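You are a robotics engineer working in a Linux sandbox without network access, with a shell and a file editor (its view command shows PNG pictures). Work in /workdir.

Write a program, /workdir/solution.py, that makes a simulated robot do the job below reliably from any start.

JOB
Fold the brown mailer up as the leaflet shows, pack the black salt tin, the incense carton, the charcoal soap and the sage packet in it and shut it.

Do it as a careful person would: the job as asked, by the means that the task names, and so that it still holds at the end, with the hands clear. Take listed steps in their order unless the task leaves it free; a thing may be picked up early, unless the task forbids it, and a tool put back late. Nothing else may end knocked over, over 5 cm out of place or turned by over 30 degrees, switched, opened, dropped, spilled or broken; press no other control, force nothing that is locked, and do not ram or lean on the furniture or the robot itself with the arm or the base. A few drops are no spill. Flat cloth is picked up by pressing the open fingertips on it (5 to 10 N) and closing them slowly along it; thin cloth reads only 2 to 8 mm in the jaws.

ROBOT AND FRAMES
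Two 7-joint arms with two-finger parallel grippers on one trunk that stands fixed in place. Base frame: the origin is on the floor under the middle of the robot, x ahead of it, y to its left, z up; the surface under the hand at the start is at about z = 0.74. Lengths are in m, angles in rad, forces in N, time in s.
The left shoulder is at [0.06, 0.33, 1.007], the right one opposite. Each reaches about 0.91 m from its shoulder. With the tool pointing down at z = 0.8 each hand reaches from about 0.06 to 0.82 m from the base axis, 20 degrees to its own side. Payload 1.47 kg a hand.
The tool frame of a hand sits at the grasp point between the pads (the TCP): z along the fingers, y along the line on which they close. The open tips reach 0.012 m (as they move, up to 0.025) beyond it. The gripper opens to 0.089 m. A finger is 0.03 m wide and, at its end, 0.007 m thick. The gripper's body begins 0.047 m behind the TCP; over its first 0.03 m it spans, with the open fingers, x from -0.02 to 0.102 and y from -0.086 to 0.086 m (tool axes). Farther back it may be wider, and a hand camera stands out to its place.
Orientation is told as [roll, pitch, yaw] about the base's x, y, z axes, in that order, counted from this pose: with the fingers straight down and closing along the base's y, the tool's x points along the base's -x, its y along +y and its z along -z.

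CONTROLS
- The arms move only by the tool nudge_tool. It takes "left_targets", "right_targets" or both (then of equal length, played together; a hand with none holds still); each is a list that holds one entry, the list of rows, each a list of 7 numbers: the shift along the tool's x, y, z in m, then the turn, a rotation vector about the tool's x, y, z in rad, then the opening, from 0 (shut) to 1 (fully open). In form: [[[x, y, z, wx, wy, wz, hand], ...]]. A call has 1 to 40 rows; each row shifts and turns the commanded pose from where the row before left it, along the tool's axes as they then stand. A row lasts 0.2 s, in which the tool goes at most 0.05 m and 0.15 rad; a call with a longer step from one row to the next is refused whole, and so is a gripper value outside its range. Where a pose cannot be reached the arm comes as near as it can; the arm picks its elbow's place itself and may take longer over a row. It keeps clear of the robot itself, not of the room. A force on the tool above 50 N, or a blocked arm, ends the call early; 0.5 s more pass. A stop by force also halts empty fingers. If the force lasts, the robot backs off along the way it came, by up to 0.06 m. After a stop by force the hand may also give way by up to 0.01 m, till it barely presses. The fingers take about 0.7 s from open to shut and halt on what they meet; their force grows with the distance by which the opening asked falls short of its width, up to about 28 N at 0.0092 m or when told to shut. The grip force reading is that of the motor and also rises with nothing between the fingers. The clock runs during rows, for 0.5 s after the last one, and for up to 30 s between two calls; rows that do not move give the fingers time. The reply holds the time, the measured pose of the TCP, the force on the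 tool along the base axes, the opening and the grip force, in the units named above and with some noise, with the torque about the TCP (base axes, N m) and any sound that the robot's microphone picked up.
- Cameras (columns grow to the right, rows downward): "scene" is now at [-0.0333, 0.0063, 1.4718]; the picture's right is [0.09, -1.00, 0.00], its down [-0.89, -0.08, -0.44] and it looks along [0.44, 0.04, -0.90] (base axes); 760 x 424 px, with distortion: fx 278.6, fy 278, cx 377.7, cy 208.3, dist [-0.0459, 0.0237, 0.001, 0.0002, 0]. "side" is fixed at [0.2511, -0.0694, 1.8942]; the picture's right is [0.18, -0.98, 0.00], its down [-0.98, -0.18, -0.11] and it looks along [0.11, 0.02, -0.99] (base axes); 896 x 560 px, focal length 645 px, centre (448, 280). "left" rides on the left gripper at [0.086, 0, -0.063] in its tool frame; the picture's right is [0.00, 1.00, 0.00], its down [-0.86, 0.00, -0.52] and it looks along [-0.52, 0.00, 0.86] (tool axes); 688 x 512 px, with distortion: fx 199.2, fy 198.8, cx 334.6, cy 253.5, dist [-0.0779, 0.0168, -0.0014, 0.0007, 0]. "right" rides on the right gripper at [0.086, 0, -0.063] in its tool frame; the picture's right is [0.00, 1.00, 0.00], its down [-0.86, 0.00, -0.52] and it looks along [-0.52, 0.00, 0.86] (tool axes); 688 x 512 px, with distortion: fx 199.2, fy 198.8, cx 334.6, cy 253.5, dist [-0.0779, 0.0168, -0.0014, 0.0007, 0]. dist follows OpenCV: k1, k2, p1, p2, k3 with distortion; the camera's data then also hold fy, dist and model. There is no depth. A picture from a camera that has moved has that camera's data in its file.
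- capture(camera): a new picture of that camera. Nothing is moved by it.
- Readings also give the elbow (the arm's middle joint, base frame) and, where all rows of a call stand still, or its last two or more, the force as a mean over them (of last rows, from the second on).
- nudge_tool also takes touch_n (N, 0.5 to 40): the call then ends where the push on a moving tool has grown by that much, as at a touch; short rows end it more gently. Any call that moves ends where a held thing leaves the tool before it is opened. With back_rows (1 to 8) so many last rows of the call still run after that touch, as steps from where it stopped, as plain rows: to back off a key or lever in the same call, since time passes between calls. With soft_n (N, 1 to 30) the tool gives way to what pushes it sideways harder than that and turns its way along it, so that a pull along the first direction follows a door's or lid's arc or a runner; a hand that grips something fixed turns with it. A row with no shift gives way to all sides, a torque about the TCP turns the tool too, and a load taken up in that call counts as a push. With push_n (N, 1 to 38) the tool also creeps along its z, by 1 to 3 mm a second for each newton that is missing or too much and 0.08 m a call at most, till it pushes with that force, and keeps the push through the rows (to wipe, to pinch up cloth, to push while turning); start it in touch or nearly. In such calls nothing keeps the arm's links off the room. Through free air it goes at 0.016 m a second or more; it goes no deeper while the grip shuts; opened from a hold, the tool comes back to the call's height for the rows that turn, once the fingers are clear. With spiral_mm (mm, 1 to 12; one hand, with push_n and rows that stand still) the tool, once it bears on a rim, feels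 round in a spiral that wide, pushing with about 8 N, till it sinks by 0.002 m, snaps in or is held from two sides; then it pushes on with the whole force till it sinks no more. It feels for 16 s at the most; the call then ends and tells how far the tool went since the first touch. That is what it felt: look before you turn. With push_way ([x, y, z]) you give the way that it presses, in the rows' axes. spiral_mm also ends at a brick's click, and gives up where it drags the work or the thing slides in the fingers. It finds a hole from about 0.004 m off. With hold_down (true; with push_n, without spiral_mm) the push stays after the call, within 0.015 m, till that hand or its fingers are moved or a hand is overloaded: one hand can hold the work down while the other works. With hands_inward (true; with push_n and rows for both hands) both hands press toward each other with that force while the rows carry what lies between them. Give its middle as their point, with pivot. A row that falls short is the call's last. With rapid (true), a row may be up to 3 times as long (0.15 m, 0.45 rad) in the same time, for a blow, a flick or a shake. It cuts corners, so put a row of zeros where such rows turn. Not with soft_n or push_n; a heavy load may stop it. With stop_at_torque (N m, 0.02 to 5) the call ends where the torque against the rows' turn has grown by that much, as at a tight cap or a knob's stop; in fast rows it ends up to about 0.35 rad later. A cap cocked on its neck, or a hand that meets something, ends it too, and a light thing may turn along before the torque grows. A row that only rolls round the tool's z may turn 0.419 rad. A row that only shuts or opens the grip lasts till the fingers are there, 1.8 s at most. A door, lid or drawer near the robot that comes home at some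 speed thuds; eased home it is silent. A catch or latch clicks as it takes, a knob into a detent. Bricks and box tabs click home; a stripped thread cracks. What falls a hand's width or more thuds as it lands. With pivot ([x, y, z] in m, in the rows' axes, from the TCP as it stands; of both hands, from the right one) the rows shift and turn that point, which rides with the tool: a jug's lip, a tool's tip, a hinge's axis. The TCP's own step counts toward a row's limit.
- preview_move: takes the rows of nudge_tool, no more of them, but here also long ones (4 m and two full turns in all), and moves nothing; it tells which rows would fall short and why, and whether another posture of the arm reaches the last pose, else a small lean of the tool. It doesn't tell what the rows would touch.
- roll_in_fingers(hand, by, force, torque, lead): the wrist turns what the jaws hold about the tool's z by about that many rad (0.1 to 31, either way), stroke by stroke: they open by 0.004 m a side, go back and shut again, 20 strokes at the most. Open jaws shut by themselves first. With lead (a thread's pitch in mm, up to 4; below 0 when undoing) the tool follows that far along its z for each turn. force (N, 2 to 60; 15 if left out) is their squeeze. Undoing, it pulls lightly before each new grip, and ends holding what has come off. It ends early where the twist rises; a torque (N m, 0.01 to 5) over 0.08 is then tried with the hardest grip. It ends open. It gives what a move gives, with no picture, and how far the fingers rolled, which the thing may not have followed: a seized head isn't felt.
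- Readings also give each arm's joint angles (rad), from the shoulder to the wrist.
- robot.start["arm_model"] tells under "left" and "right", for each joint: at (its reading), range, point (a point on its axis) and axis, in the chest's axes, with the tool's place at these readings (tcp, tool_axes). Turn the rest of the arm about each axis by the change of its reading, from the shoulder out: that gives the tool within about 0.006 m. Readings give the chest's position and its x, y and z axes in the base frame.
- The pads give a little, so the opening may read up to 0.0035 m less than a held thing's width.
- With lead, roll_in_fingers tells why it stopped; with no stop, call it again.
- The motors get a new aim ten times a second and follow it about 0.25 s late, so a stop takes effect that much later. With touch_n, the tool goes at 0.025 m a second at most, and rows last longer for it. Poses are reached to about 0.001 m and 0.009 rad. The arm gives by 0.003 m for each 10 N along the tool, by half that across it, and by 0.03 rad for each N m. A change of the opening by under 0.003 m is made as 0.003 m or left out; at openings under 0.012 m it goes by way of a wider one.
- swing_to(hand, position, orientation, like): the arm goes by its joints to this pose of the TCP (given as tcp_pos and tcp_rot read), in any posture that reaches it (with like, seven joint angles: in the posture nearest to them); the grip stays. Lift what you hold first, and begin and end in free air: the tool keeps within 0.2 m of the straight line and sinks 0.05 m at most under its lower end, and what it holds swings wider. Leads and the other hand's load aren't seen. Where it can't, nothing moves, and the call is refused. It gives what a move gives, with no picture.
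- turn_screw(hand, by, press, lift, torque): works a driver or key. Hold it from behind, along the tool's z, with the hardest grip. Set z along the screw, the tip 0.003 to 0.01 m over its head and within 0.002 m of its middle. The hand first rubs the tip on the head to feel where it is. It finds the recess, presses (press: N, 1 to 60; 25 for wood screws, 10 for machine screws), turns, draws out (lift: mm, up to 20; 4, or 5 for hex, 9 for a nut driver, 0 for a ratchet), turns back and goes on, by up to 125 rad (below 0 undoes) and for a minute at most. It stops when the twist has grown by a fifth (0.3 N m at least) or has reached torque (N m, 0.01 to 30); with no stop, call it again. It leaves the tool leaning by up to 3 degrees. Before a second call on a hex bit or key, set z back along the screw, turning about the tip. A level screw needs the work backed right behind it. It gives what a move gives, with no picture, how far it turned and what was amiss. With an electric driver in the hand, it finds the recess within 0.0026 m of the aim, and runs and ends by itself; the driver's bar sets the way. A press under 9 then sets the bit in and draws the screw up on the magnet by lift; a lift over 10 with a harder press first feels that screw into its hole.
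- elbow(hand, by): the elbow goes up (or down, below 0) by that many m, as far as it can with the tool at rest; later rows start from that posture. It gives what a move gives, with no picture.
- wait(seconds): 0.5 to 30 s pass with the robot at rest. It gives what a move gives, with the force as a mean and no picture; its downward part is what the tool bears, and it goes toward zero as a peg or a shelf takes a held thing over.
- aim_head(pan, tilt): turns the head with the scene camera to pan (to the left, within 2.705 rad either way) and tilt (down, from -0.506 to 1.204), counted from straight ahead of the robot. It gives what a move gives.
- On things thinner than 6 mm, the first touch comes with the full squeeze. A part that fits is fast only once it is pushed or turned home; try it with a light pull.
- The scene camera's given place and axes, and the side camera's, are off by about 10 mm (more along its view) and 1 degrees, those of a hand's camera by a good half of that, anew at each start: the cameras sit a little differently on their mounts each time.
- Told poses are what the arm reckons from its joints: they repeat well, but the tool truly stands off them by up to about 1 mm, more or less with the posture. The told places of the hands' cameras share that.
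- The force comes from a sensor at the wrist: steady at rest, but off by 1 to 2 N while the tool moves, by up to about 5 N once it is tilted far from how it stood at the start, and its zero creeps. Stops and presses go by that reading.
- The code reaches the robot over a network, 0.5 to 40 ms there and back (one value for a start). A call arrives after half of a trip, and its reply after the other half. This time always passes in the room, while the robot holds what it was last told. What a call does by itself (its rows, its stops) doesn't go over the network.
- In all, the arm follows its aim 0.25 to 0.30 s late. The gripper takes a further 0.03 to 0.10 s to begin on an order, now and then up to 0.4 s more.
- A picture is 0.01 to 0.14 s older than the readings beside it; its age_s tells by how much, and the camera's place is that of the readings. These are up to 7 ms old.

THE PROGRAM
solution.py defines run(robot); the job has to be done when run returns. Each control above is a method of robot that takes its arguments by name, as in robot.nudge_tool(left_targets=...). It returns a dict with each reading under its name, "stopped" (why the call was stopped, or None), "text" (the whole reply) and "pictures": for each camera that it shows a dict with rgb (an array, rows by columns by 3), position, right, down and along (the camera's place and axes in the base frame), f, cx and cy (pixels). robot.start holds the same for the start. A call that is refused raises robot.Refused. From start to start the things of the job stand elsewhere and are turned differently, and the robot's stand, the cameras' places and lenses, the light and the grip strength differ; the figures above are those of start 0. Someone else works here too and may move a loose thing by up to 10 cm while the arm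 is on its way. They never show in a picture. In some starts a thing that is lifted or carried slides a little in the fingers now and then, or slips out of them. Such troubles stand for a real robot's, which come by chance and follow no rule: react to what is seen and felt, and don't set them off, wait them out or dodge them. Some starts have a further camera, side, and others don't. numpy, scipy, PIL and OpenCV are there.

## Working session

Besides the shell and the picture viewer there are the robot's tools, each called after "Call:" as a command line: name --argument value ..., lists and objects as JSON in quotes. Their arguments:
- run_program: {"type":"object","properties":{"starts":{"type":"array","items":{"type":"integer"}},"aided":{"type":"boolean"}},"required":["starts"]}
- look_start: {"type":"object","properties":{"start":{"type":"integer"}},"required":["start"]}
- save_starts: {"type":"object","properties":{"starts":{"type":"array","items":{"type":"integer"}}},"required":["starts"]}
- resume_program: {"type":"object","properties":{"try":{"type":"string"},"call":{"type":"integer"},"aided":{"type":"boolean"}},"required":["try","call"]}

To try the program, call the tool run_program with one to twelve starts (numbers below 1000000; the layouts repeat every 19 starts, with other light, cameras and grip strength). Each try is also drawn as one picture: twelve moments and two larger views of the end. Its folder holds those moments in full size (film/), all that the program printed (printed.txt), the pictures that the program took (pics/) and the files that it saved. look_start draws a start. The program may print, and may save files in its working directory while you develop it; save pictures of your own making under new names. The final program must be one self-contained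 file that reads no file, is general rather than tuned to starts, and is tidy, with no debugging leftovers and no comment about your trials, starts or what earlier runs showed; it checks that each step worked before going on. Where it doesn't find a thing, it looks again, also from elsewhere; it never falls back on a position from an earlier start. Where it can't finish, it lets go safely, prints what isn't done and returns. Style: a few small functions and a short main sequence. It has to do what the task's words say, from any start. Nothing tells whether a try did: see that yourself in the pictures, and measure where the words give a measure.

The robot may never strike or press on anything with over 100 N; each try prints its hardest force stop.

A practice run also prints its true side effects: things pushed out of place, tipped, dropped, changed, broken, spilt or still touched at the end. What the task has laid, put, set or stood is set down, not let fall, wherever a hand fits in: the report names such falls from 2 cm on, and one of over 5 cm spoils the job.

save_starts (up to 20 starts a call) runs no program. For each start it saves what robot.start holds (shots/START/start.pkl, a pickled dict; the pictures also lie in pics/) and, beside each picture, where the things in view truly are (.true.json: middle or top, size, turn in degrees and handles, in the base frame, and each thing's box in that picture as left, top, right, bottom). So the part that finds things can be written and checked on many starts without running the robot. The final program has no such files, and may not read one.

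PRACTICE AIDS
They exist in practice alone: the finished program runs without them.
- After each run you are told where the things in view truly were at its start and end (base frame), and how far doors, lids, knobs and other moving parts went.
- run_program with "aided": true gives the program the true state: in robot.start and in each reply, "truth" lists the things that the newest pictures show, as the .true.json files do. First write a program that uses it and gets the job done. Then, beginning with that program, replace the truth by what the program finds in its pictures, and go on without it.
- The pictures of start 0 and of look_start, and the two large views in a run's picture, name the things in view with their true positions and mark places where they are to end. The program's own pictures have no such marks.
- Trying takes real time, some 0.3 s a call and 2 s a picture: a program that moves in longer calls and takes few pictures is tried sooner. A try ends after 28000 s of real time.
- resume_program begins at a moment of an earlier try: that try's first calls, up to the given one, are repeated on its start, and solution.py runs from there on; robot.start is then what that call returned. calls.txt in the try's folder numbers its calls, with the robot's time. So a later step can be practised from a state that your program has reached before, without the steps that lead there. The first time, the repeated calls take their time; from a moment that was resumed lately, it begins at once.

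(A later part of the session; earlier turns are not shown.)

```bash
cd /workdir; ls; ls dev; wc -l dev/*.py
```

```text
__pycache__
dev
pics
runs
shots
solution.py
start0
tmp
box.py
core.py
dbg.py
e1.py
e10.py
e11.py
e12.py
e13.py
e14.py
e2.py
e3.py
e4.py
e5.py
e6.py
e7.py
e8.py
e9.py
fold.py
frame.py
jl.py
kin.py
last.sh
lib0.py
mk.sh
simik.py
vis.py
   67 dev/box.py
  144 dev/core.py
   56 dev/dbg.py
   26 dev/e1.py
   21 dev/e10.py
    7 dev/e11.py
    4 dev/e12.py
   22 dev/e13.py
    4 dev/e14.py
   32 dev/e2.py
    8 dev/e3.py
   19 dev/e4.py
   25 dev/e5.py
   39 dev/e6.py
   22 dev/e7.py
   36 dev/e8.py
   57 dev/e9.py
  176 dev/fold.py
   36 dev/frame.py
    7 dev/jl.py
   26 dev/kin.py
   84 dev/lib0.py
   17 dev/simik.py
   17 dev/vis.py
  952 total
```

```bash
cd /workdir/dev; cat core.py frame.py dbg.py
```

```text
import numpy as np, cv2
from scipy.spatial.transform import Rotation

HANDS = ('left', 'right')
SIDE = {'left': 1, 'right': -1}
DOWN = np.diag([-1., 1., -1.])      # tool axes with the fingers straight down
FULL = 0.0888                       # widest opening


def vec(*v):
    return np.array(v, float)


def rot(axis, deg):
    return Rotation.from_euler(axis, deg, degrees=True).as_matrix()


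def rotvec(R):
    return Rotation.from_matrix(R).as_rotvec()


def turned(v):
    return Rotation.from_rotvec(v).as_matrix()


def reach(gap):
    """How far the fingertips stand beyond the TCP at this opening."""
    return np.sqrt(.055 ** 2 - (gap / 2 - .0089) ** 2) - .0299


class Arm:
    """Kinematics of one arm, from the robot's own model."""

    def __init__(self, model, chest):
        self.at, self.range = np.array(model['at']), np.array(model['range'])
        self.points = np.array(model['point']) + chest
        self.axes = np.array(model['axis']) / np.linalg.norm(model['axis'], axis=1)[:, None]
        self.tcp = np.array(model['tcp']) + chest
        self.R = Rotation.from_matrix(np.array(model['tool_axes']).T).as_matrix()

    def forward(self, q):
        R, t, points, axes = np.eye(3), np.zeros(3), [], []
        for point, axis, Q in zip(self.points, self.axes, turned(self.axes * (q - self.at)[:, None])):
            points.append(R @ point + t)
            axes.append(R @ axis)
            t, R = t + R @ (point - Q @ point), R @ Q
        p, points, axes = R @ self.tcp + t, np.array(points), np.array(axes)
        return p, R @ self.R, np.vstack([np.cross(axes, p - points).T, axes.T]), points

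    def solve(self, p, R, flare=0.):
        """Joint angles for a pose, with the elbow up and this far (m) to the left of the arm's upright plane."""
        out = p - R[:, 2] * .2 - self.points[0]
        across = vec(-out[1], out[0], 0) / np.hypot(*out[:2])
        q = vec(np.arctan2(out[1], out[0]) * self.axes[0][2], 0, 0, 2.2, 0, 1, 0)
        q[6] = rotvec(self.forward(q)[1].T @ R)[2] * np.sign(self.axes[6] @ self.R[:, 2])
        for _ in range(100):
            a, B, J, points = self.forward(q)
            err = np.r_[p - a, .3 * rotvec(R @ B.T), flare - (points[3] - points[0]) @ across]
            elbow = np.cross(J[3:].T, points[3] - points) @ across * (np.arange(7) < 3)
            J = np.vstack([J[:3], .3 * J[3:], elbow])
            if np.abs(err).max() < 1e-4:
                break
            step = J.T @ np.linalg.solve(J @ J.T + 2e-4 * np.eye(7), err)
            q += step * min(1, .4 / np.abs(step).max())
        q[[4, 6]] = (q[[4, 6]] + np.pi) % (2 * np.pi) - np.pi
        return q


class Hands:
    """Both hands, moved by absolute poses (position, axes, opening) in the base frame."""

    def __init__(self, robot):
        self.robot, self.now = robot, robot.start
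        chest = np.array(robot.start['chest position'])
        self.arm = {h: Arm(robot.start['arm_model'][h], chest) for h in HANDS}
        self.aim = {h: self.pose(h) for h in HANDS}
        self.gap = {h: self.now[h + '_opening'] for h in HANDS}

    def pose(self, hand):
        R = Rotation.from_euler('xyz', self.now[hand + '_tcp_rot']).as_matrix() @ DOWN
        return np.array(self.now[hand + '_tcp_pos']), R

    def force(self, hand):
        return np.array(self.now[hand + '_force'])

    def rows(self, hand, way, step, turn):
        (p, R), gap, out = self.aim[hand], self.gap[hand], []
        for q, Q, g in way:
            spin = rotvec(R.T @ Q)
            n = int(max(1, np.ceil(np.linalg.norm(q - p) / step - 1e-6), np.ceil(np.linalg.norm(spin) / turn)))
            out += [(p + (q - p) * t, R @ turned(spin * t), gap + (g - gap) * t) for t in np.arange(1, n + 1) / n]
            p, R, gap = q, Q, g
        return out

    def go(self, step=.04, turn=.13, left=None, right=None, **options):
        """Lead one or both hands through lists of poses; True if the call was stopped early."""
        ways = {h: self.rows(h, w, step, turn) for h, w in zip(HANDS, (left, right)) if w}
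        count = max(map(len, ways.values()))
        for first in range(0, count, 40):
            targets = {}
            for hand, way in ways.items():
                (p, R), rows = self.aim[hand], []
                for q, Q, gap in (way + way[-1:] * (count - len(way)))[first:first + 40]:
                    rows.append([*(R.T @ (q - p)), *rotvec(R.T @ Q), np.clip(gap / FULL, 0, 1)])
                    p, R = q, Q
                self.aim[hand], self.gap[hand] = (p, R), gap
                targets[hand + '_targets'] = [np.array(rows).tolist()]
            self.now = self.robot.nudge_tool(**targets, **options)
            if self.now['stopped'] or 'push_n' in options:
                self.aim.update({h: self.pose(h) for h in ways})
            if self.now['stopped']:
                return True
        return False

    def move(self, hand, way, **options):
        return self.go(**{hand: way}, **options)

    def here(self, hand, shift=(0, 0, 0), gap=None):
        p, R = self.aim[hand]
        return p + shift, R, self.gap[hand] if gap is None else gap

    def swing(self, hand, pose, flare=0.):
        """Go by the joints to a pose in free air, in the elbow-up posture."""
        p, R, gap = pose
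        self.now = self.robot.swing_to(hand=hand, position=p.tolist(), like=self.arm[hand].solve(p, R, flare * SIDE[hand]).tolist(),
                                       orientation=Rotation.from_matrix(R @ DOWN).as_euler('xyz').tolist())
        self.aim[hand] = self.pose(hand) if self.now['stopped'] else (p, R)

    def touch(self, hand, shift, force=3, step=.04):
        return self.move(hand, [self.here(hand, shift)], touch_n=force, step=step)

    def settle(self, hand, pose):
        """Go to a pose in free air and take up any difference between the robot's aim and ours."""
        self.move(hand, [pose])
        self.aim[hand] = self.pose(hand)
        self.move(hand, [pose])

    def hold_down(self, hand, force=20):
        """Press on what lies just under the fingertips, without pushing it aside, and keep pressing."""
        self.touch(hand, (0, 0, -.03))
        down = dict(push_way=(self.aim[hand][1].T @ vec(0, 0, -1)).tolist(), hold_down=True)
        for share in (.5, 1, 1):
            ease = self.force(hand) * vec(1, 1, 0) * (2 if share == 1 and self.force(hand)[2] < .7 * force else 1) * .0005
            self.move(hand, [self.here(hand, ease)] * 5, push_n=force * share, **down)


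class Frame:
    """The mailer's frame: origin on the table under the middle of its floor, u toward the lid, v left."""

    def __init__(self, origin, yaw):
        self.origin, self.yaw, self.R = np.array(origin, float), yaw, rot('z', yaw)

    def point(self, u, v, z):
        return self.origin + self.R @ vec(u, v, z)

    def pose(self, at, yaw=0, lean=(0, 0), gap=0., finger=0):
        """The pose that puts a fingertip (-1, 1, or 0 for between them) at a point; the wrist leans toward u, v."""
        R = self.R @ turned(np.radians([-lean[1], lean[0], 0])) @ rot('z', yaw) @ DOWN
        return self.point(*at) - R @ vec(0, finger * gap / 2, reach(gap)), R, gap

    def tip(self, pose, gap, finger=0):
        return self.R.T @ (pose[0] + pose[1] @ vec(0, finger * gap / 2, reach(gap)) - self.origin)


class Crease:
    """A level crease of the mailer, worked by the outer finger of a hand that closes across it."""

    def __init__(self, frame, at, out, yaw):
        self.frame, self.at, self.out, self.yaw = frame, vec(*at), vec(*out), yaw
        self.finger = np.sign(rot('z', yaw)[:2, 1] @ self.out)

    def place(self, d, z, lean=3, gap=FULL):
        return self.frame.pose((*(self.at + self.out * d), z), self.yaw, self.out * lean, gap, self.finger)

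    def arc(self, r, deg, lean=3, gap=FULL, z=0.):
        return self.place(r * np.cos(np.radians(deg)), z + r * np.sin(np.radians(deg)), lean, gap)

    def tip(self, pose, gap=FULL):
        p = self.frame.tip(pose, gap, self.finger)
        return (p[:2] - self.at) @ self.out, p[2]

import json, time
np.set_printoptions(suppress=True, precision=4, linewidth=200)
_joints = open('joints.txt', 'w')
_log = open('log.txt', 'w')
def print(*a):
    _log.write(' '.join(str(x) for x in a) + '\n'); _log.flush()
def st(b, h, tag=''):
    r = b.now
    extra = r['text'].split('chest axes')[1].split('\n')[1:]
    extra = [e[:110] for e in extra if not e.startswith(('head pan', 'stops so')) and 'changed by as much' not in e]
    print(tag, h[0], np.array(r[h + '_tcp_pos']), 'err', np.round(1000*(np.array(r[h + '_tcp_pos'])-b.aim[h][0]),1), 'F', r[h + '_force'], 'op', r[h + '_opening'], 'ely', r[h + '_elbow'][1], 'j7', r[h+"_joint angles"][6])
TH = {}
def ang(b, cams=('side', 'scene'), tag=''):
    th = {}
    for c in cams:
        r = b.robot.capture(camera=c)
        for t in r.get('truth') or []: th[t['name']] = t
    TH.update(th)
    short = lambda n: ''.join(w[0] for w in n.replace('brown mailer ', '').split())
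    m = th.get('brown mailer', {})
    for w, e in (('back', 'back'), ('front', 'front')):
        for s in ('left', 'right'):
            t = th.get('brown mailer %s %s ear' % (s, e))
            if t and 'brown mailer %s wall' % w not in th and abs(t['axis'][2]) > .01:
                a = np.array(t['axis']) * np.sign(t['axis'][2])
                th['brown mailer %s wall' % w] = {'now': round(np.degrees(np.arctan2(a[2], a[0] * (1 if w == 'back' else -1))), 1)}
    print(tag, 'M', m.get('centre'), m.get('yaw'), m.get('tilt'), ' '.join('%s=%g' % (short(n), t['now']) for n, t in sorted(th.items()) if abs(t.get('now', 0)) > .25))
    return th
def true_frame(b):
    th = ang(b, ('side', 'scene'), 'frame')
    m = th['brown mailer']
    return Frame((m['centre'][0], m['centre'][1], .74), m['yaw'] + 90)
class Loud:
    def __init__(self, robot):
        self.robot, self.start, self.n = robot, robot.start, 0
    def __getattr__(self, name):
        def call(**k):
            self.n += 1
            r = getattr(self.robot, name)(**k)
            if name != 'capture' and 'chest axes' in r['text']:
                _joints.write(json.dumps({'n': self.n, 'call': name, **{k: v for k, v in r.items() if k.startswith(('left', 'right', 'time'))}}) + '\n'); _joints.flush()
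                for e in r['text'].split('chest axes')[1].split('\n')[1:]:
                    if not e.startswith(('head pan', 'stops so')) and 'changed by as much' not in e: print('  #%d %s: %s' % (self.n, name[:5], e[:260]))
            return r
        return call
_go = Hands.go
def _loud_go(self, *a, **k):
    r = _go(self, *a, **k)
    if r and 'limit' in self.now['stopped']: raise RuntimeError(self.now['stopped'])
    for h in HANDS:
        if k.get(h):
            e = 1000 * (self.pose(h)[0] - self.aim[h][0])
            if np.abs(e).max() > 6 and np.abs(self.force(h)).max() < 3: print('  SHORT', h, self.pose(h)[0], np.round(e, 1), self.now[h + '_joint angles'], self.now['stopped'])
    return r
Hands.go = _loud_go
```

```bash
cd /workdir/dev; cat fold.py e13.py e14.py; cat mk.sh last.sh
```

```text
OUT = {'left': -90, 'right': 90}    # yaw at which a hand closes along u with its camera outward
OTHER = {'left': 'right', 'right': 'left'}


def rise(b, hand, to):
    """Straight up till the TCP is at this height."""
    for _ in range(3):
        lack = to - b.pose(hand)[0][2]
        if lack > .005:
            b.move(hand, [b.here(hand, (0, 0, lack))])
            b.aim[hand] = b.pose(hand)


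def home(b, hand, M, yaw=None, over=.12):
    """Take a hand up and out to its own side, and set its posture afresh."""
    rise(b, hand, M.origin[2] + over)
    p, R, gap = M.pose((-.03, SIDE[hand] * .26, .2), OUT[hand] if yaw is None else yaw, (0, 0), b.gap[hand])
    if abs(b.now[hand + '_joint angles'][6]) > 2:
        rise(b, hand, p[2])
    else:
        b.move(hand, [(p, b.aim[hand][1], gap)])
    b.swing(hand, (p, R, gap))


def hold(b, hand, M, u, v, lean=(0, 0), gap=0., force=35, over=.05):
    at = lambda z: M.pose((u, v, z), OUT[hand], lean, gap)
    b.move(hand, [at(over)])
    b.settle(hand, at(.025))
    b.move(hand, [at(.012)])
    b.hold_down(hand, force)


def pry_once(b, hand, c, length, top, push, gap=.04):
    """Press a pad on the edge of a flat flap and lift it by friction; True if it held."""
    lean = np.degrees(.0042 / gap)
    b.move(hand, [c.place(length + .01, .04, lean, gap)])
    b.settle(hand, c.place(length + .01, .008, lean, gap))
    b.touch(hand, (0, 0, -.02))
    z = c.tip(b.pose(hand), gap)[1]
    out, r, dz = c.frame.R @ np.r_[c.out, 0], length, 0
    for _ in range(8):
        b.move(hand, [c.place(r, z + dz, lean, gap)] * 3, step=.004)
        F, h = b.force(hand), c.tip(b.pose(hand), gap)[1] - z
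        print('load', F, np.array(c.tip(b.pose(hand), gap)))
        if abs(push - F @ out) < .15 * push and h < .0004:
            break
        r -= np.clip(push - F @ out, -5, 5) * .0007
        dz -= h if h > .0002 else -.0003 * max(0, F[2] - 1)
    for t in np.linspace(0, top, int(top / 6) + 1)[1:]:
        b.move(hand, [c.arc(r, t, lean, gap, z + dz)] * 3, step=.004)
        along = out * np.cos(np.radians(t)) + vec(0, 0, np.sin(np.radians(t)))
        N = b.force(hand) @ along
        ang(b, (hand,), 't %.1f N %.1f F %s' % (t, N, b.force(hand)))
        if N < .25 * push:
            break
        r -= np.clip(push - N, -2, 2) * .0007
    b.move(hand, [c.arc(r + .002, t * .6, lean, gap, z + dz), c.arc(length + .012, t / 3, lean, gap, z)], step=.005)
    ang(b, (hand,), 'free')
    return N >= .25 * push


def pry(b, hand, c, length, top, push):
    for _ in range(4):
        if pry_once(b, hand, c, length, top, push):
            return
    raise RuntimeError('pry')


def sweep(c, table, first, last, gap=FULL, z=.001):
    """Poses along a table of (angle, radius, lean) about a crease."""
    a, r, lean = np.array(table).T
    return [c.arc(np.interp(t, a, r), t, np.interp(t, a, lean), gap, z) for t in np.linspace(first, last, int(abs(last - first) / 5) + 1)]


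def front_wall(b, M):
    hold(b, 'right', M, .018, -.045, (20, 0)); st(b, 'right'); M = true_frame(b)
    pry(b, 'left', Crease(M, (-.0563, -.03), (-1, 0), -90), .0632, 40, 11.5); st(b, 'left')
    M = true_frame(b)
    c = Crease(M, (-.0563, .068), (-1, 0), -90)
    b.move('left', [c.place(.08, .02, 12)]); b.settle('left', c.place(.075, .004, 12))
    table = [(0, .057, 12), (20, .054, 12), (45, .048, 12), (70, .045, 12), (160, .045, 12)]
    b.move('left', sweep(c, table, 0, 0, z=.003), step=.005)
    b.move('left', sweep(c, table, 0, 146, z=.003) + sweep(c, table, 146, 146, z=.003) * 15, step=.01); st(b, 'left'); ang(b, ('right', 'left'), 'top')
    b.move('left', sweep(c, table, 146, 65, z=.003), step=.01); ang(b, ('right', 'left'), 'free')
    home(b, 'left', M)


def back_wall(b, M):
    rise(b, 'right', .79)
    hold(b, 'right', M, .15, -.005, (-15, 0)); st(b, 'right'); M = true_frame(b)
    b.move('left', [M.pose((.27, .13, .08), -90, (0, 0), .04)])
    pry(b, 'left', Crease(M, (.229, .025), (1, 0), -90), .056, 32, 11.5); st(b, 'left')
    rise(b, 'right', .79)
    b.move('right', [M.pose((.09, -.02, .04), 90, (0, 0), .05), M.pose((.02, -.12, .04), 90, (0, -8), .05)])
    hold(b, 'right', M, 0, -.19, (0, -8), .05, over=.04); M = true_frame(b)
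    c = Crease(M, (.0563, 0), (1, 0), -90)
    b.move('left', [c.place(.24, .03, 6)]); b.settle('left', c.place(.24, .002, 6))
    table = [(0, .224, 6), (10, .222, 8), (30, .218, 15), (50, .213, 15), (80, .201, 12), (110, .199, 5), (180, .199, 5)]
    b.move('left', sweep(c, table, 0, 0), step=.005)
    b.move('left', sweep(c, table, 0, 149) + sweep(c, table, 149, 149) * 25, step=.02); ang(b, ('right', 'left', 'side'), 'top')
    b.move('left', sweep(c, table, 149, 72), step=.02); ang(b, ('right', 'left', 'side'), 'free')
    home(b, 'left', M, over=.28)


def back_ear(b, hand, M):
    """Reach in from the side, under the lid's wing, and draw the ear round with the far finger."""
    s = SIDE[hand]
    way = [M.pose((u, s * v, z), OUT[hand], (back, s * out), .025, s) for u, v, z, back, out in (
        (.07, .2, .1, -12, 35), (.086, .175, .045, -12, 35), (.086, .135, .021, -12, 35), (.056, .135, .021, -12, 35), (.04, .13, .02, -12, 32),
        (.028, .118, .019, -10, 20), (.022, .102, .017, -10, 8), (.021, .088, .016, -10, 0), (.023, .077, .016, -10, -3))]
    b.move(hand, way[:1])
    b.settle(hand, way[1])
    b.move(hand, way[2:] + way[-1:] * 12 + way[-2:-5:-1], step=.008); st(b, hand); ang(b, ('left', 'right', 'side'), 'free')
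    b.move(hand, [M.pose((.02, s * .15, .03), OUT[hand], (-10, s * 20), .025, s), M.pose((0, s * .18, .1), OUT[hand], (-5, s * 10), .025, s)])
    home(b, hand, M)


def front_ear(b, hand, M):
    """Push the ear round with shut fingers, low down so that the wall isn't tipped over."""
    s = SIDE[hand]

    def at(deg, z=.011):
        r, a = np.interp(deg, (-40, 0), (.05, .04)), np.radians(deg)
        return M.pose((r * np.sin(a) - .063, s * (.0898 + r * np.cos(a)), z), s * 10,
                      (np.interp(deg, (30, 70), (-8, 0)), s * np.interp(deg, (0, 45), (0, 12))))

    b.swing(hand, at(-40, .18))
    b.settle(hand, at(-40, .07))
    b.move(hand, [at(t) for t in [*range(-40, 106, 8), *[106] * 12, *range(100, 30, -8)]], step=.012); st(b, hand); ang(b, ('left', 'right', 'side'), 'free')
    home(b, hand, M)


def side_up(b, hand, M):
    s = SIDE[hand]
    b.swing(hand, M.pose((-.02, s * .26, .17), 180, (0, 0), .04))
    pry(b, hand, Crease(M, (-.012, s * .1564), (0, s), 180), .0693, 55, 6); st(b, hand)
    c = Crease(M, (-.02, s * .0932), (0, s), 180)
    b.move(hand, [c.place(.15, .02, 12, .06)]); b.settle(hand, c.place(.142, .003, 12, .06))
    way = [c.place(d, z, 12, .06) for d, z in ((.128, .003), (.122, .013), (.114, .024), (.1, .04), (.08, .06), (.055, .08), (.03, .092), (.005, .098), (-.02, .097))]
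    b.move(hand, way + way[-1:] * 10, step=.008); ang(b, (hand, 'side'), b.force(hand))
    b.move(hand, [c.place(d, z, 12, .06) for d, z in ((.005, .098), (.05, .085), (.12, .06), (.13, .16))], step=.01); ang(b, (hand, 'side'), 'free')


def roll_in(b, hand, M):
    s = SIDE[hand]
    at = lambda d, z, gap, yaw=0: M.pose((-.008, s * (.0932 + d), z), s * yaw, (0, 0), gap, -s)
    b.swing(hand, at(.135, .18, .03, 40))
    b.settle(hand, at(.135, .06, .03, 40))
    b.move(hand, [at(.08, .082, .03, 30), at(.04, .102, .035, 15)], step=.01)
    way = [at(d, z, gap) for d, z, gap in ((.01, .112, .04), (-.015, .112, .04), (-.03, .104, .045), (-.038, .09, .045), (-.038, .076, .045), (-.036, .062, .044),
                                           (-.036, .05, .04), (-.036, .037, .039), (-.032, .022, .035), (-.027, .011, .03))]
    b.move(hand, way, step=.004); ang(b, ('left', 'right', 'side'), b.force(hand))
    print('calls', b.robot.n)
    for _ in range(8):
        width = b.now[hand + '_opening'] - .002
        p, R, _ = at(.0015 - width, .011, width)
        b.gap[hand] = 0
        b.move(hand, [(p, R, 0)] * 6); ang(b, ('left', 'right', 'side'), '%s %s %s' % (b.force(hand), b.now[hand + '_opening'], b.now[hand + '_gripper_force']))
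    b.move(hand, [at(-.017, .011, .028)] * 5); ang(b, ('left', 'right', 'side'), 'open')


def hold_ears(b, hand, M):
    """Draw the front and back walls upright by the slanted ends of the ears on this side, and keep them so."""
    def at(deg, dz):
        a = np.radians(deg)
        return M.pose((0, SIDE[hand] * .102, .0665 * np.cos(a) + dz), OUT[hand], (-2, 0), 2 * (.0503 - .0665 * np.sin(a)))

    b.move(hand, [at(18, .04)])
    b.settle(hand, at(18, .012))
    b.touch(hand, (0, 0, -.02), 2)
    dz = b.pose(hand)[0][2] - at(18, 0)[0][2] - .0012; st(b, hand, dz)
    for t in (18, 23, 28, 33, 37, 41):
        b.move(hand, [at(t, dz)] * 3); ang(b, ('left', 'right', 'side'), '%s %s %s' % (t, b.force(hand), b.now[hand + '_opening']))
    b.move(hand, [b.here(hand)] * 6, push_n=12, hold_down=True); ang(b, ('left', 'right', 'side'), '%s %s' % (b.force(hand), b.now[hand + '_opening']))
def run(robot):
    b = Hands(Loud(robot)); M = Frame((.398, .009, .74), 0)
    for h in HANDS: b.swing(h, M.pose((-.03, SIDE[h] * .26, .2), OUT[h], (0, 0), FULL))
    M = true_frame(b)
    front_wall(b, M)
    back_wall(b, true_frame(b))
    print('calls', b.robot.n)
    M = true_frame(b)
    back_ear(b, 'left', M); front_ear(b, 'left', M)
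    home(b, 'right', M)
    M = true_frame(b)
    hold(b, 'left', M, 0, .19, (0, 8), .05, over=.04); M = true_frame(b)
    back_ear(b, 'right', M); front_ear(b, 'right', M)
    home(b, 'left', M)
    print('calls', b.robot.n)
    M = true_frame(b)
    hold(b, 'right', M, -.003, -.06, over=.1); M = true_frame(b)
    print('calls', b.robot.n)
    side_up(b, 'left', M)
    print('calls', b.robot.n)
    roll_in(b, 'left', true_frame(b))
    print('calls', b.robot.n)
def run(robot):
    b = Hands(Loud(robot))
    roll_in(b, 'left', true_frame(b))
    print('calls', b.robot.n)
#!/bin/bash
cd /workdir/dev; cat "$@" > /workdir/solution.py; python3 -m py_compile /workdir/solution.py && echo ok
#!/bin/bash
d=$(ls -d /workdir/runs/* | tail -${1:-1} | head -1); echo $d; cat $d/log.txt | cut -c1-230
```

```bash
cd /workdir/dev; cat box.py simik.py vis.py; ls ../runs | tail -5; ls ../runs/033_start9 ../runs/033_start9/film ../runs/033_start9/pics | head -80; cat ../shots/9/pics/*scene*.true.json | head -c 6000
```

```text
import numpy as np
# flat outlines (u, v), left half; name: (parent, hinge point, axis, polygon)
def mir(P): return [(u,-v) for u,v in P[::-1]]
def sym(P): return P+mir(P)
PANELS={
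 'base':(None,None,None,sym([(-.0563,.0932),(.0563,.0932)])),
 'fw':('base',(-.0563,0),(0,1),sym([(-.1195,.009),(-.1195,.0898),(-.0563,.0898)])+[]),
 'bw':('base',(.0563,0),(0,-1),sym([(.0563,.0898),(.1195,.0898)])),
 'l':('bw',(.1195,0),(0,-1),sym([(.1195,.082),(.229,.082)])),
 'tf':('l',(.229,0),(0,-1),sym([(.229,.077),(.272,.077),(.281,.073),(.285,.064)])),
}
for n,s in (('l',1),('r',-1)):
    f=(lambda P:P) if s>0 else mir
    PANELS[n+'ow']=('base',(0,s*.0932),(s,0),f([(-.058,.0932),(-.058,.1564),(.058,.1564),(.058,.0932)]))
    PANELS[n+'wt']=(n+'ow',(0,s*.1564),(s,0),f([(-.054,.1564),(-.054,.1631),(.054,.1631),(.054,.1564)]))
    PANELS[n+'iw']=(n+'wt',(0,s*.1631),(s,0),f([(-.054,.1631),(-.0505,.225),(.0505,.225),(.054,.1631)]))
    PANELS[n+'fe']=('fw',(0,s*.0898),(s,0),f([(-.116,.0898),(-.116,.122),(-.101,.1423),(-.06,.1423),(-.06,.0898)]))
    PANELS[n+'be']=('bw',(0,s*.0898),(s,0),f([(.06,.0898),(.06,.1423),(.101,.1423),(.116,.122),(.116,.0898)]))
    PANELS[n+'lw']=('l',(0,s*.082),(s,0),f([(.124,.082),(.126,.098),(.137,.116),(.155,.13),(.178,.137),(.205,.137),(.224,.092),(.224,.082)]))
from scipy.spatial.transform import Rotation as _R
def placed(ang):
    """name -> (R, t) mapping flat coords (u,v,z about the mid plane) to the mailer frame"""
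    T={}
    for n,(p,h,a,P) in PANELS.items():
        if p is None: T[n]=(np.eye(3),np.array([0,0,.0015])); continue
        Q=_R.from_rotvec(np.radians(ang.get(n,0))*np.array([*a,0.])).as_matrix(); h=np.array([*h,0.])
        R,t=T[p]; T[n]=(R@Q,t+R@(h-Q@h))
    return T
def _grid(x,y,z,step=.004):
    ax=[np.linspace(a,b,max(2,int(abs(b-a)/step)+1)) for a,b in (x,y,z)]
    G=np.stack(np.meshgrid(*ax,indexing='ij'),-1); m=np.zeros(G.shape[:3],bool); m[[0,-1]]=1; m[:,[0,-1]]=1; m[:,:,[0,-1]]=1
    return G[m]
def gripper(gap):
    e=np.sqrt(.055**2-(gap/2-.0089)**2)-.0299; g=gap/2; out={}
    for s,n in ((1,'+'),(-1,'-')):
        f=[_grid((-.009,.009),(g,g+.007),(e-.008,e),.002),_grid((-.015,.015),(g,g+.0125),(e-.038,e-.008),.003)]
        out['fing'+n]=np.vstack(f)*[1,s,1]
        k=[_grid((-.015,.015),(g,g+.022),(e-.05,e-.038)),_grid((-.015,.015),(g,g+.036),(e-.058,e-.05)),_grid((-.018,.018),(0.01,.05+gap*.42),(-.06,e-.058))]
        out['knuck'+n]=np.vstack(k)*[1,s,1]
    out['body']=np.vstack([_grid((-.02,.02),(-.05,.05),(-.077,-.047)),_grid((-.037,.037),(-.035,.035),(-.13,-.077)),_grid((-.025,.025),(-.05,.05),(-.13,-.077))])
    out['bbox']=_grid((-.058,-.037),(-.018,.018),(-.125,-.077))
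    out['cam']=np.vstack([_grid((.068,.105),(-.022,.022),(-.092,-.056)),_grid((.037,.08),(-.012,.012),(-.1,-.08))])
    a=np.linspace(0,6.28,50); out['wrist']=np.vstack([np.stack([.046*np.cos(a),.046*np.sin(a),np.full(50,z)],1) for z in np.arange(-.27,-.13,.006)])
    return out
def poly_dist(P,X):
    P=np.array(P); A=P; B=np.roll(P,-1,0); d=B-A
    t=np.clip(((X[:,None]-A)*d).sum(-1)/(d*d).sum(-1),0,1); D=np.linalg.norm(X[:,None]-A-t[...,None]*d,axis=-1).min(1)
    cr=((A[:,1]>X[:,None,1])!=(B[:,1]>X[:,None,1]))&(X[:,None,0]<A[:,0]+(X[:,None,1]-A[:,1])*d[:,0]/(d[:,1]+1e-12))
    return np.where(cr.sum(1)%2==1,0,D)
def cloud(pose):
    return {n:G@pose[1].T+pose[0] for n,G in gripper(pose[2]).items()}
def clear(pose,ang,limit=.012,skip=()):
    """pose in the mailer frame (table z=0); list of (mm, part, panel)"""
    T=placed(ang); res=[]
    for part,X in cloud(pose).items():
        if X[:,2].min()<limit: res.append((round(X[:,2].min()*1000),part,'table'))
        for n,(R,t) in T.items():
            if n in skip: continue
            L=(X-t)@R; m=np.abs(L[:,2])<limit+.002
            if not m.any(): continue
            d=np.hypot(poly_dist(PANELS[n][3],L[m,:2]),np.maximum(np.abs(L[m,2])-.0015,0)).min()
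            if d<limit: res.append((round(d*1000),part,n))
    return ' '.join('%s/%s=%d'%(p,n,d) for d,p,n in sorted(res))
def front_reach(pose,lean=.5):
    """for the leaflet: largest (u - lean*z) of the hand, by v band"""
    X=np.vstack(list(cloud(pose).values())); w=X[:,0]-lean*X[:,2]; v=np.abs(X[:,1])
    return [round(w[v>a].max()*1000) if (v>a).any() else None for a in (.14,.17,.2,.23,.26)]
import pickle,sys
exec(open('/workdir/dev/core.py').read()); exec(open('/workdir/dev/frame.py').read())
np.set_printoptions(suppress=True,precision=2,linewidth=200)
_s=pickle.load(open('/workdir/shots/0/start.pkl','rb'))
ARM={h:Arm(_s['arm_model'][h],np.array(_s['chest position'])) for h in HANDS}
def follow(h,q,way,step=.01):
    A=ARM[h]; out=[]; E=[]
    p,R=A.forward(q)[:2]
    for P,Q,g in way:
        sp=rotvec(R.T@Q); n=int(max(1,np.linalg.norm(P-p)/step,np.linalg.norm(sp)/.03))
        for t in np.arange(1,n+1)/n:
            for _ in range(2):
                a,B,J,pts=A.forward(q); e=np.r_[p+(P-p)*t-a,rotvec(R@turned(sp*t)@B.T)]
                q=q+J.T@np.linalg.solve(J@J.T+1e-5*np.eye(6),e)
            out.append(q); E.append(pts[3])
        p,R=P,Q
    return np.array(out),np.array(E)
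import numpy as np, cv2, json
def load(path):
    c=json.load(open(path+'.json')); c['rgb']=cv2.imread(path+'.png')[:,:,::-1].copy(); return c
def project(c,P):
    P=np.asarray(P,float)-np.array(c['position'])
    x,y,z=P@np.array(c['right']),P@np.array(c['down']),P@np.array(c['along'])
    x,y=x/z,y/z
    k1,k2,p1,p2,k3=c.get('dist',[0]*5)
    r2=x*x+y*y; k=1+k1*r2+k2*r2**2+k3*r2**3
    xd=x*k+2*p1*x*y+p2*(r2+2*x*x); yd=y*k+p1*(r2+2*y*y)+2*p2*x*y
    return np.stack([c['f']*xd+c['cx'],c.get('fy',c['f'])*yd+c['cy']],-1)
def ortho(c,ctr,yaw,xr,yr,res,z=0.743):
    xs=np.arange(xr[1],xr[0],-res); ys=np.arange(yr[1],yr[0],-res)
    X,Y=np.meshgrid(xs,ys,indexing='ij'); a=np.radians(yaw)
    P=np.stack([ctr[0]+X*np.cos(a)-Y*np.sin(a),ctr[1]+X*np.sin(a)+Y*np.cos(a),np.full_like(X,z)],-1)
    uv=project(c,P).astype(np.float32)
    return cv2.remap(c['rgb'],uv[...,0],uv[...,1],cv2.INTER_CUBIC)
029_start0
030_start9
031_start9
032_start9
033_start9
../runs/033_start9:
calls.txt
film
film.png
joints.txt
log.txt
pics
printed.txt
solution.py

../runs/033_start9/film:
00_300s.png
01_300s.png
02_316s.png
03_316s.png
04_316s.png
05_316s.png
06_333s.png
07_333s.png
08_351s.png
09_351s.png
10_351s.png
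11_351s.png

../runs/033_start9/pics:
305_side.json
305_side.png
306_side.json
306_side.png
307_scene.json
307_scene.png
315_left.json
315_left.png
316_right.json
316_right.png
317_side.json
317_side.png
319_left.json
319_left.png
320_right.json
320_right.png
321_side.json
321_side.png
323_left.json
323_left.png
324_right.json
324_right.png
325_side.json
325_side.png
327_left.json
327_left.png
328_right.json
328_right.png
329_side.json
329_side.png
331_left.json
331_left.png
332_right.json
332_right.png
333_side.json
333_side.png
335_left.json
335_left.png
336_right.json
336_right.png
337_side.json
337_side.png
339_left.json
339_left.png
340_right.json
340_right.png
341_side.json
341_side.png
343_left.json
343_left.png
344_right.json
344_right.png
345_side.json
345_side.png
347_left.json
{"time_s": 0.0, "things": [{"name": "brown mailer", "centre": [0.398, 0.009, 0.741], "size": [0.186, 0.113, 0.003], "yaw": -92.0, "tilt": 0, "foot_top_z": [0.74, 0.743], "box": [305, 139, 396, 197]}, {"name": "black salt tin", "centre": [0.326, 0.359, 0.749], "size": [0.049, 0.049, 0.019], "yaw": -58.0, "tilt": 0, "foot_top_z": [0.74, 0.759], "box": [171, 180, 196, 204]}, {"name": "brown mailer inside", "top": [0.402, 0.009, 0.743], "size": [0.142, 0.086], "yaw": -92.0}, {"name": "incense carton", "centre": [0.258, 0.19, 0.749], "size": [0.066, 0.036, 0.019], "yaw": 6.0, "tilt": 0, "foot_top_z": [0.74, 0.759], "box": [249, 210, 269, 243]}, {"name": "charcoal soap", "centre": [0.264, -0.26, 0.749], "size": [0.06, 0.038, 0.019], "yaw": 136.0, "tilt": 0, "foot_top_z": [0.74, 0.759], "box": [461, 217, 494, 249]}, {"name": "sage packet", "centre": [0.381, -0.389, 0.749], "size": [0.072, 0.03, 0.019], "yaw": 146.0, "tilt": 0, "foot_top_z": [0.74, 0.759], "box": [523, 162, 555, 199]}, {"name":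 "leaflet", "centre": [0.625, -0.392, 0.873], "size": [0.42, 0.193, 0.265], "yaw": -91.0, "tilt": 0, "foot_top_z": [0.74, 1.005], "box": [440, -11, 693, 122]}, {"name": "brown mailer left outer wall", "centre": [0.402, 0.134, 0.741], "moves": "turns", "axis": [1.0, -0.04, 0.0], "pivot": [0.401, 0.102, 0.741], "now": -0.0, "shut_open": [90.0, 0.0], "box": [275, 136, 310, 190]}, {"name": "brown mailer left back ear", "centre": [0.489, 0.121, 0.741], "handles": [[0.485, 0.14, 0.741]], "moves": "turns", "axis": [1.0, -0.04, 0.0], "pivot": [0.49, 0.095, 0.741], "now": 0.0, "shut_open": [90.0, 0.0], "box": [288, 113, 315, 138]}, {"name": "brown mailer left wall top", "centre": [0.404, 0.169, 0.741], "moves": "turns", "axis": [1.0, -0.04, 0.0], "pivot": [0.403, 0.165, 0.741], "now": 0.0, "shut_open": [90.0, 0.0], "box": [272, 138, 281, 186]}, {"name": "brown mailer left inner wall", "centre": [0.405, 0.203, 0.741], "handles": [[0.406, 0.226, 0.741]], "moves": "turns", "axis": [1.0, -0.04, 0.0], "pivot": [0.404, 0.172, 0.741], "now": 0.0, "shut_open": [90.0, 0.0], "box": [243, 137, 278, 186]}, {"name": "brown mailer right lid wing", "centre": [0.569, -0.103, 0.741], "handles": [[0.579, -0.126, 0.741]], "moves": "turns", "axis": [-1.0, 0.04, 0.0], "pivot": [0.567, -0.079, 0.741], "now": 0.0, "shut_open": [90.0, 0.0], "box": [393, 75, 420, 117]}, {"name": "brown mailer right back ear", "centre": [0.48, -0.109, 0.741], "handles": [[0.476, -0.128, 0.741]], "moves": "turns", "axis": [-1.0, 0.04, 0.0], "pivot": [0.483, -0.084, 0.741], "now": 0.0, "shut_open": [90.0, 0.0], "box": [394, 119, 421, 145]}, {"name": "brown mailer left front ear", "centre": [0.315, 0.127, 0.741], "handles": [[0.32, 0.146, 0.741]], "moves": "turns", "axis": [1.0, -0.04, 0.0], "pivot": [0.312, 0.102, 0.741], "now":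 -0.0, "shut_open": [90.0, 0.0], "box": [279, 189, 306, 218]}, {"name": "brown mailer back wall", "centre": [0.486, 0.006, 0.741], "moves": "turns", "axis": [-0.04, -1.0, 0.0], "pivot": [0.454, 0.007, 0.741], "now": -0.0, "shut_open": [90.0, 0.0], "box": [311, 112, 397, 145]}, {"name": "brown mailer left lid wing", "centre": [0.576, 0.108, 0.741], "handles": [[0.588, 0.13, 0.741]], "moves": "turns", "axis": [1.0, -0.04, 0.0], "pivot": [0.573, 0.084, 0.741], "now": 0.0, "shut_open": [90.0, 0.0], "box": [301, 70, 323, 111]}]}
```

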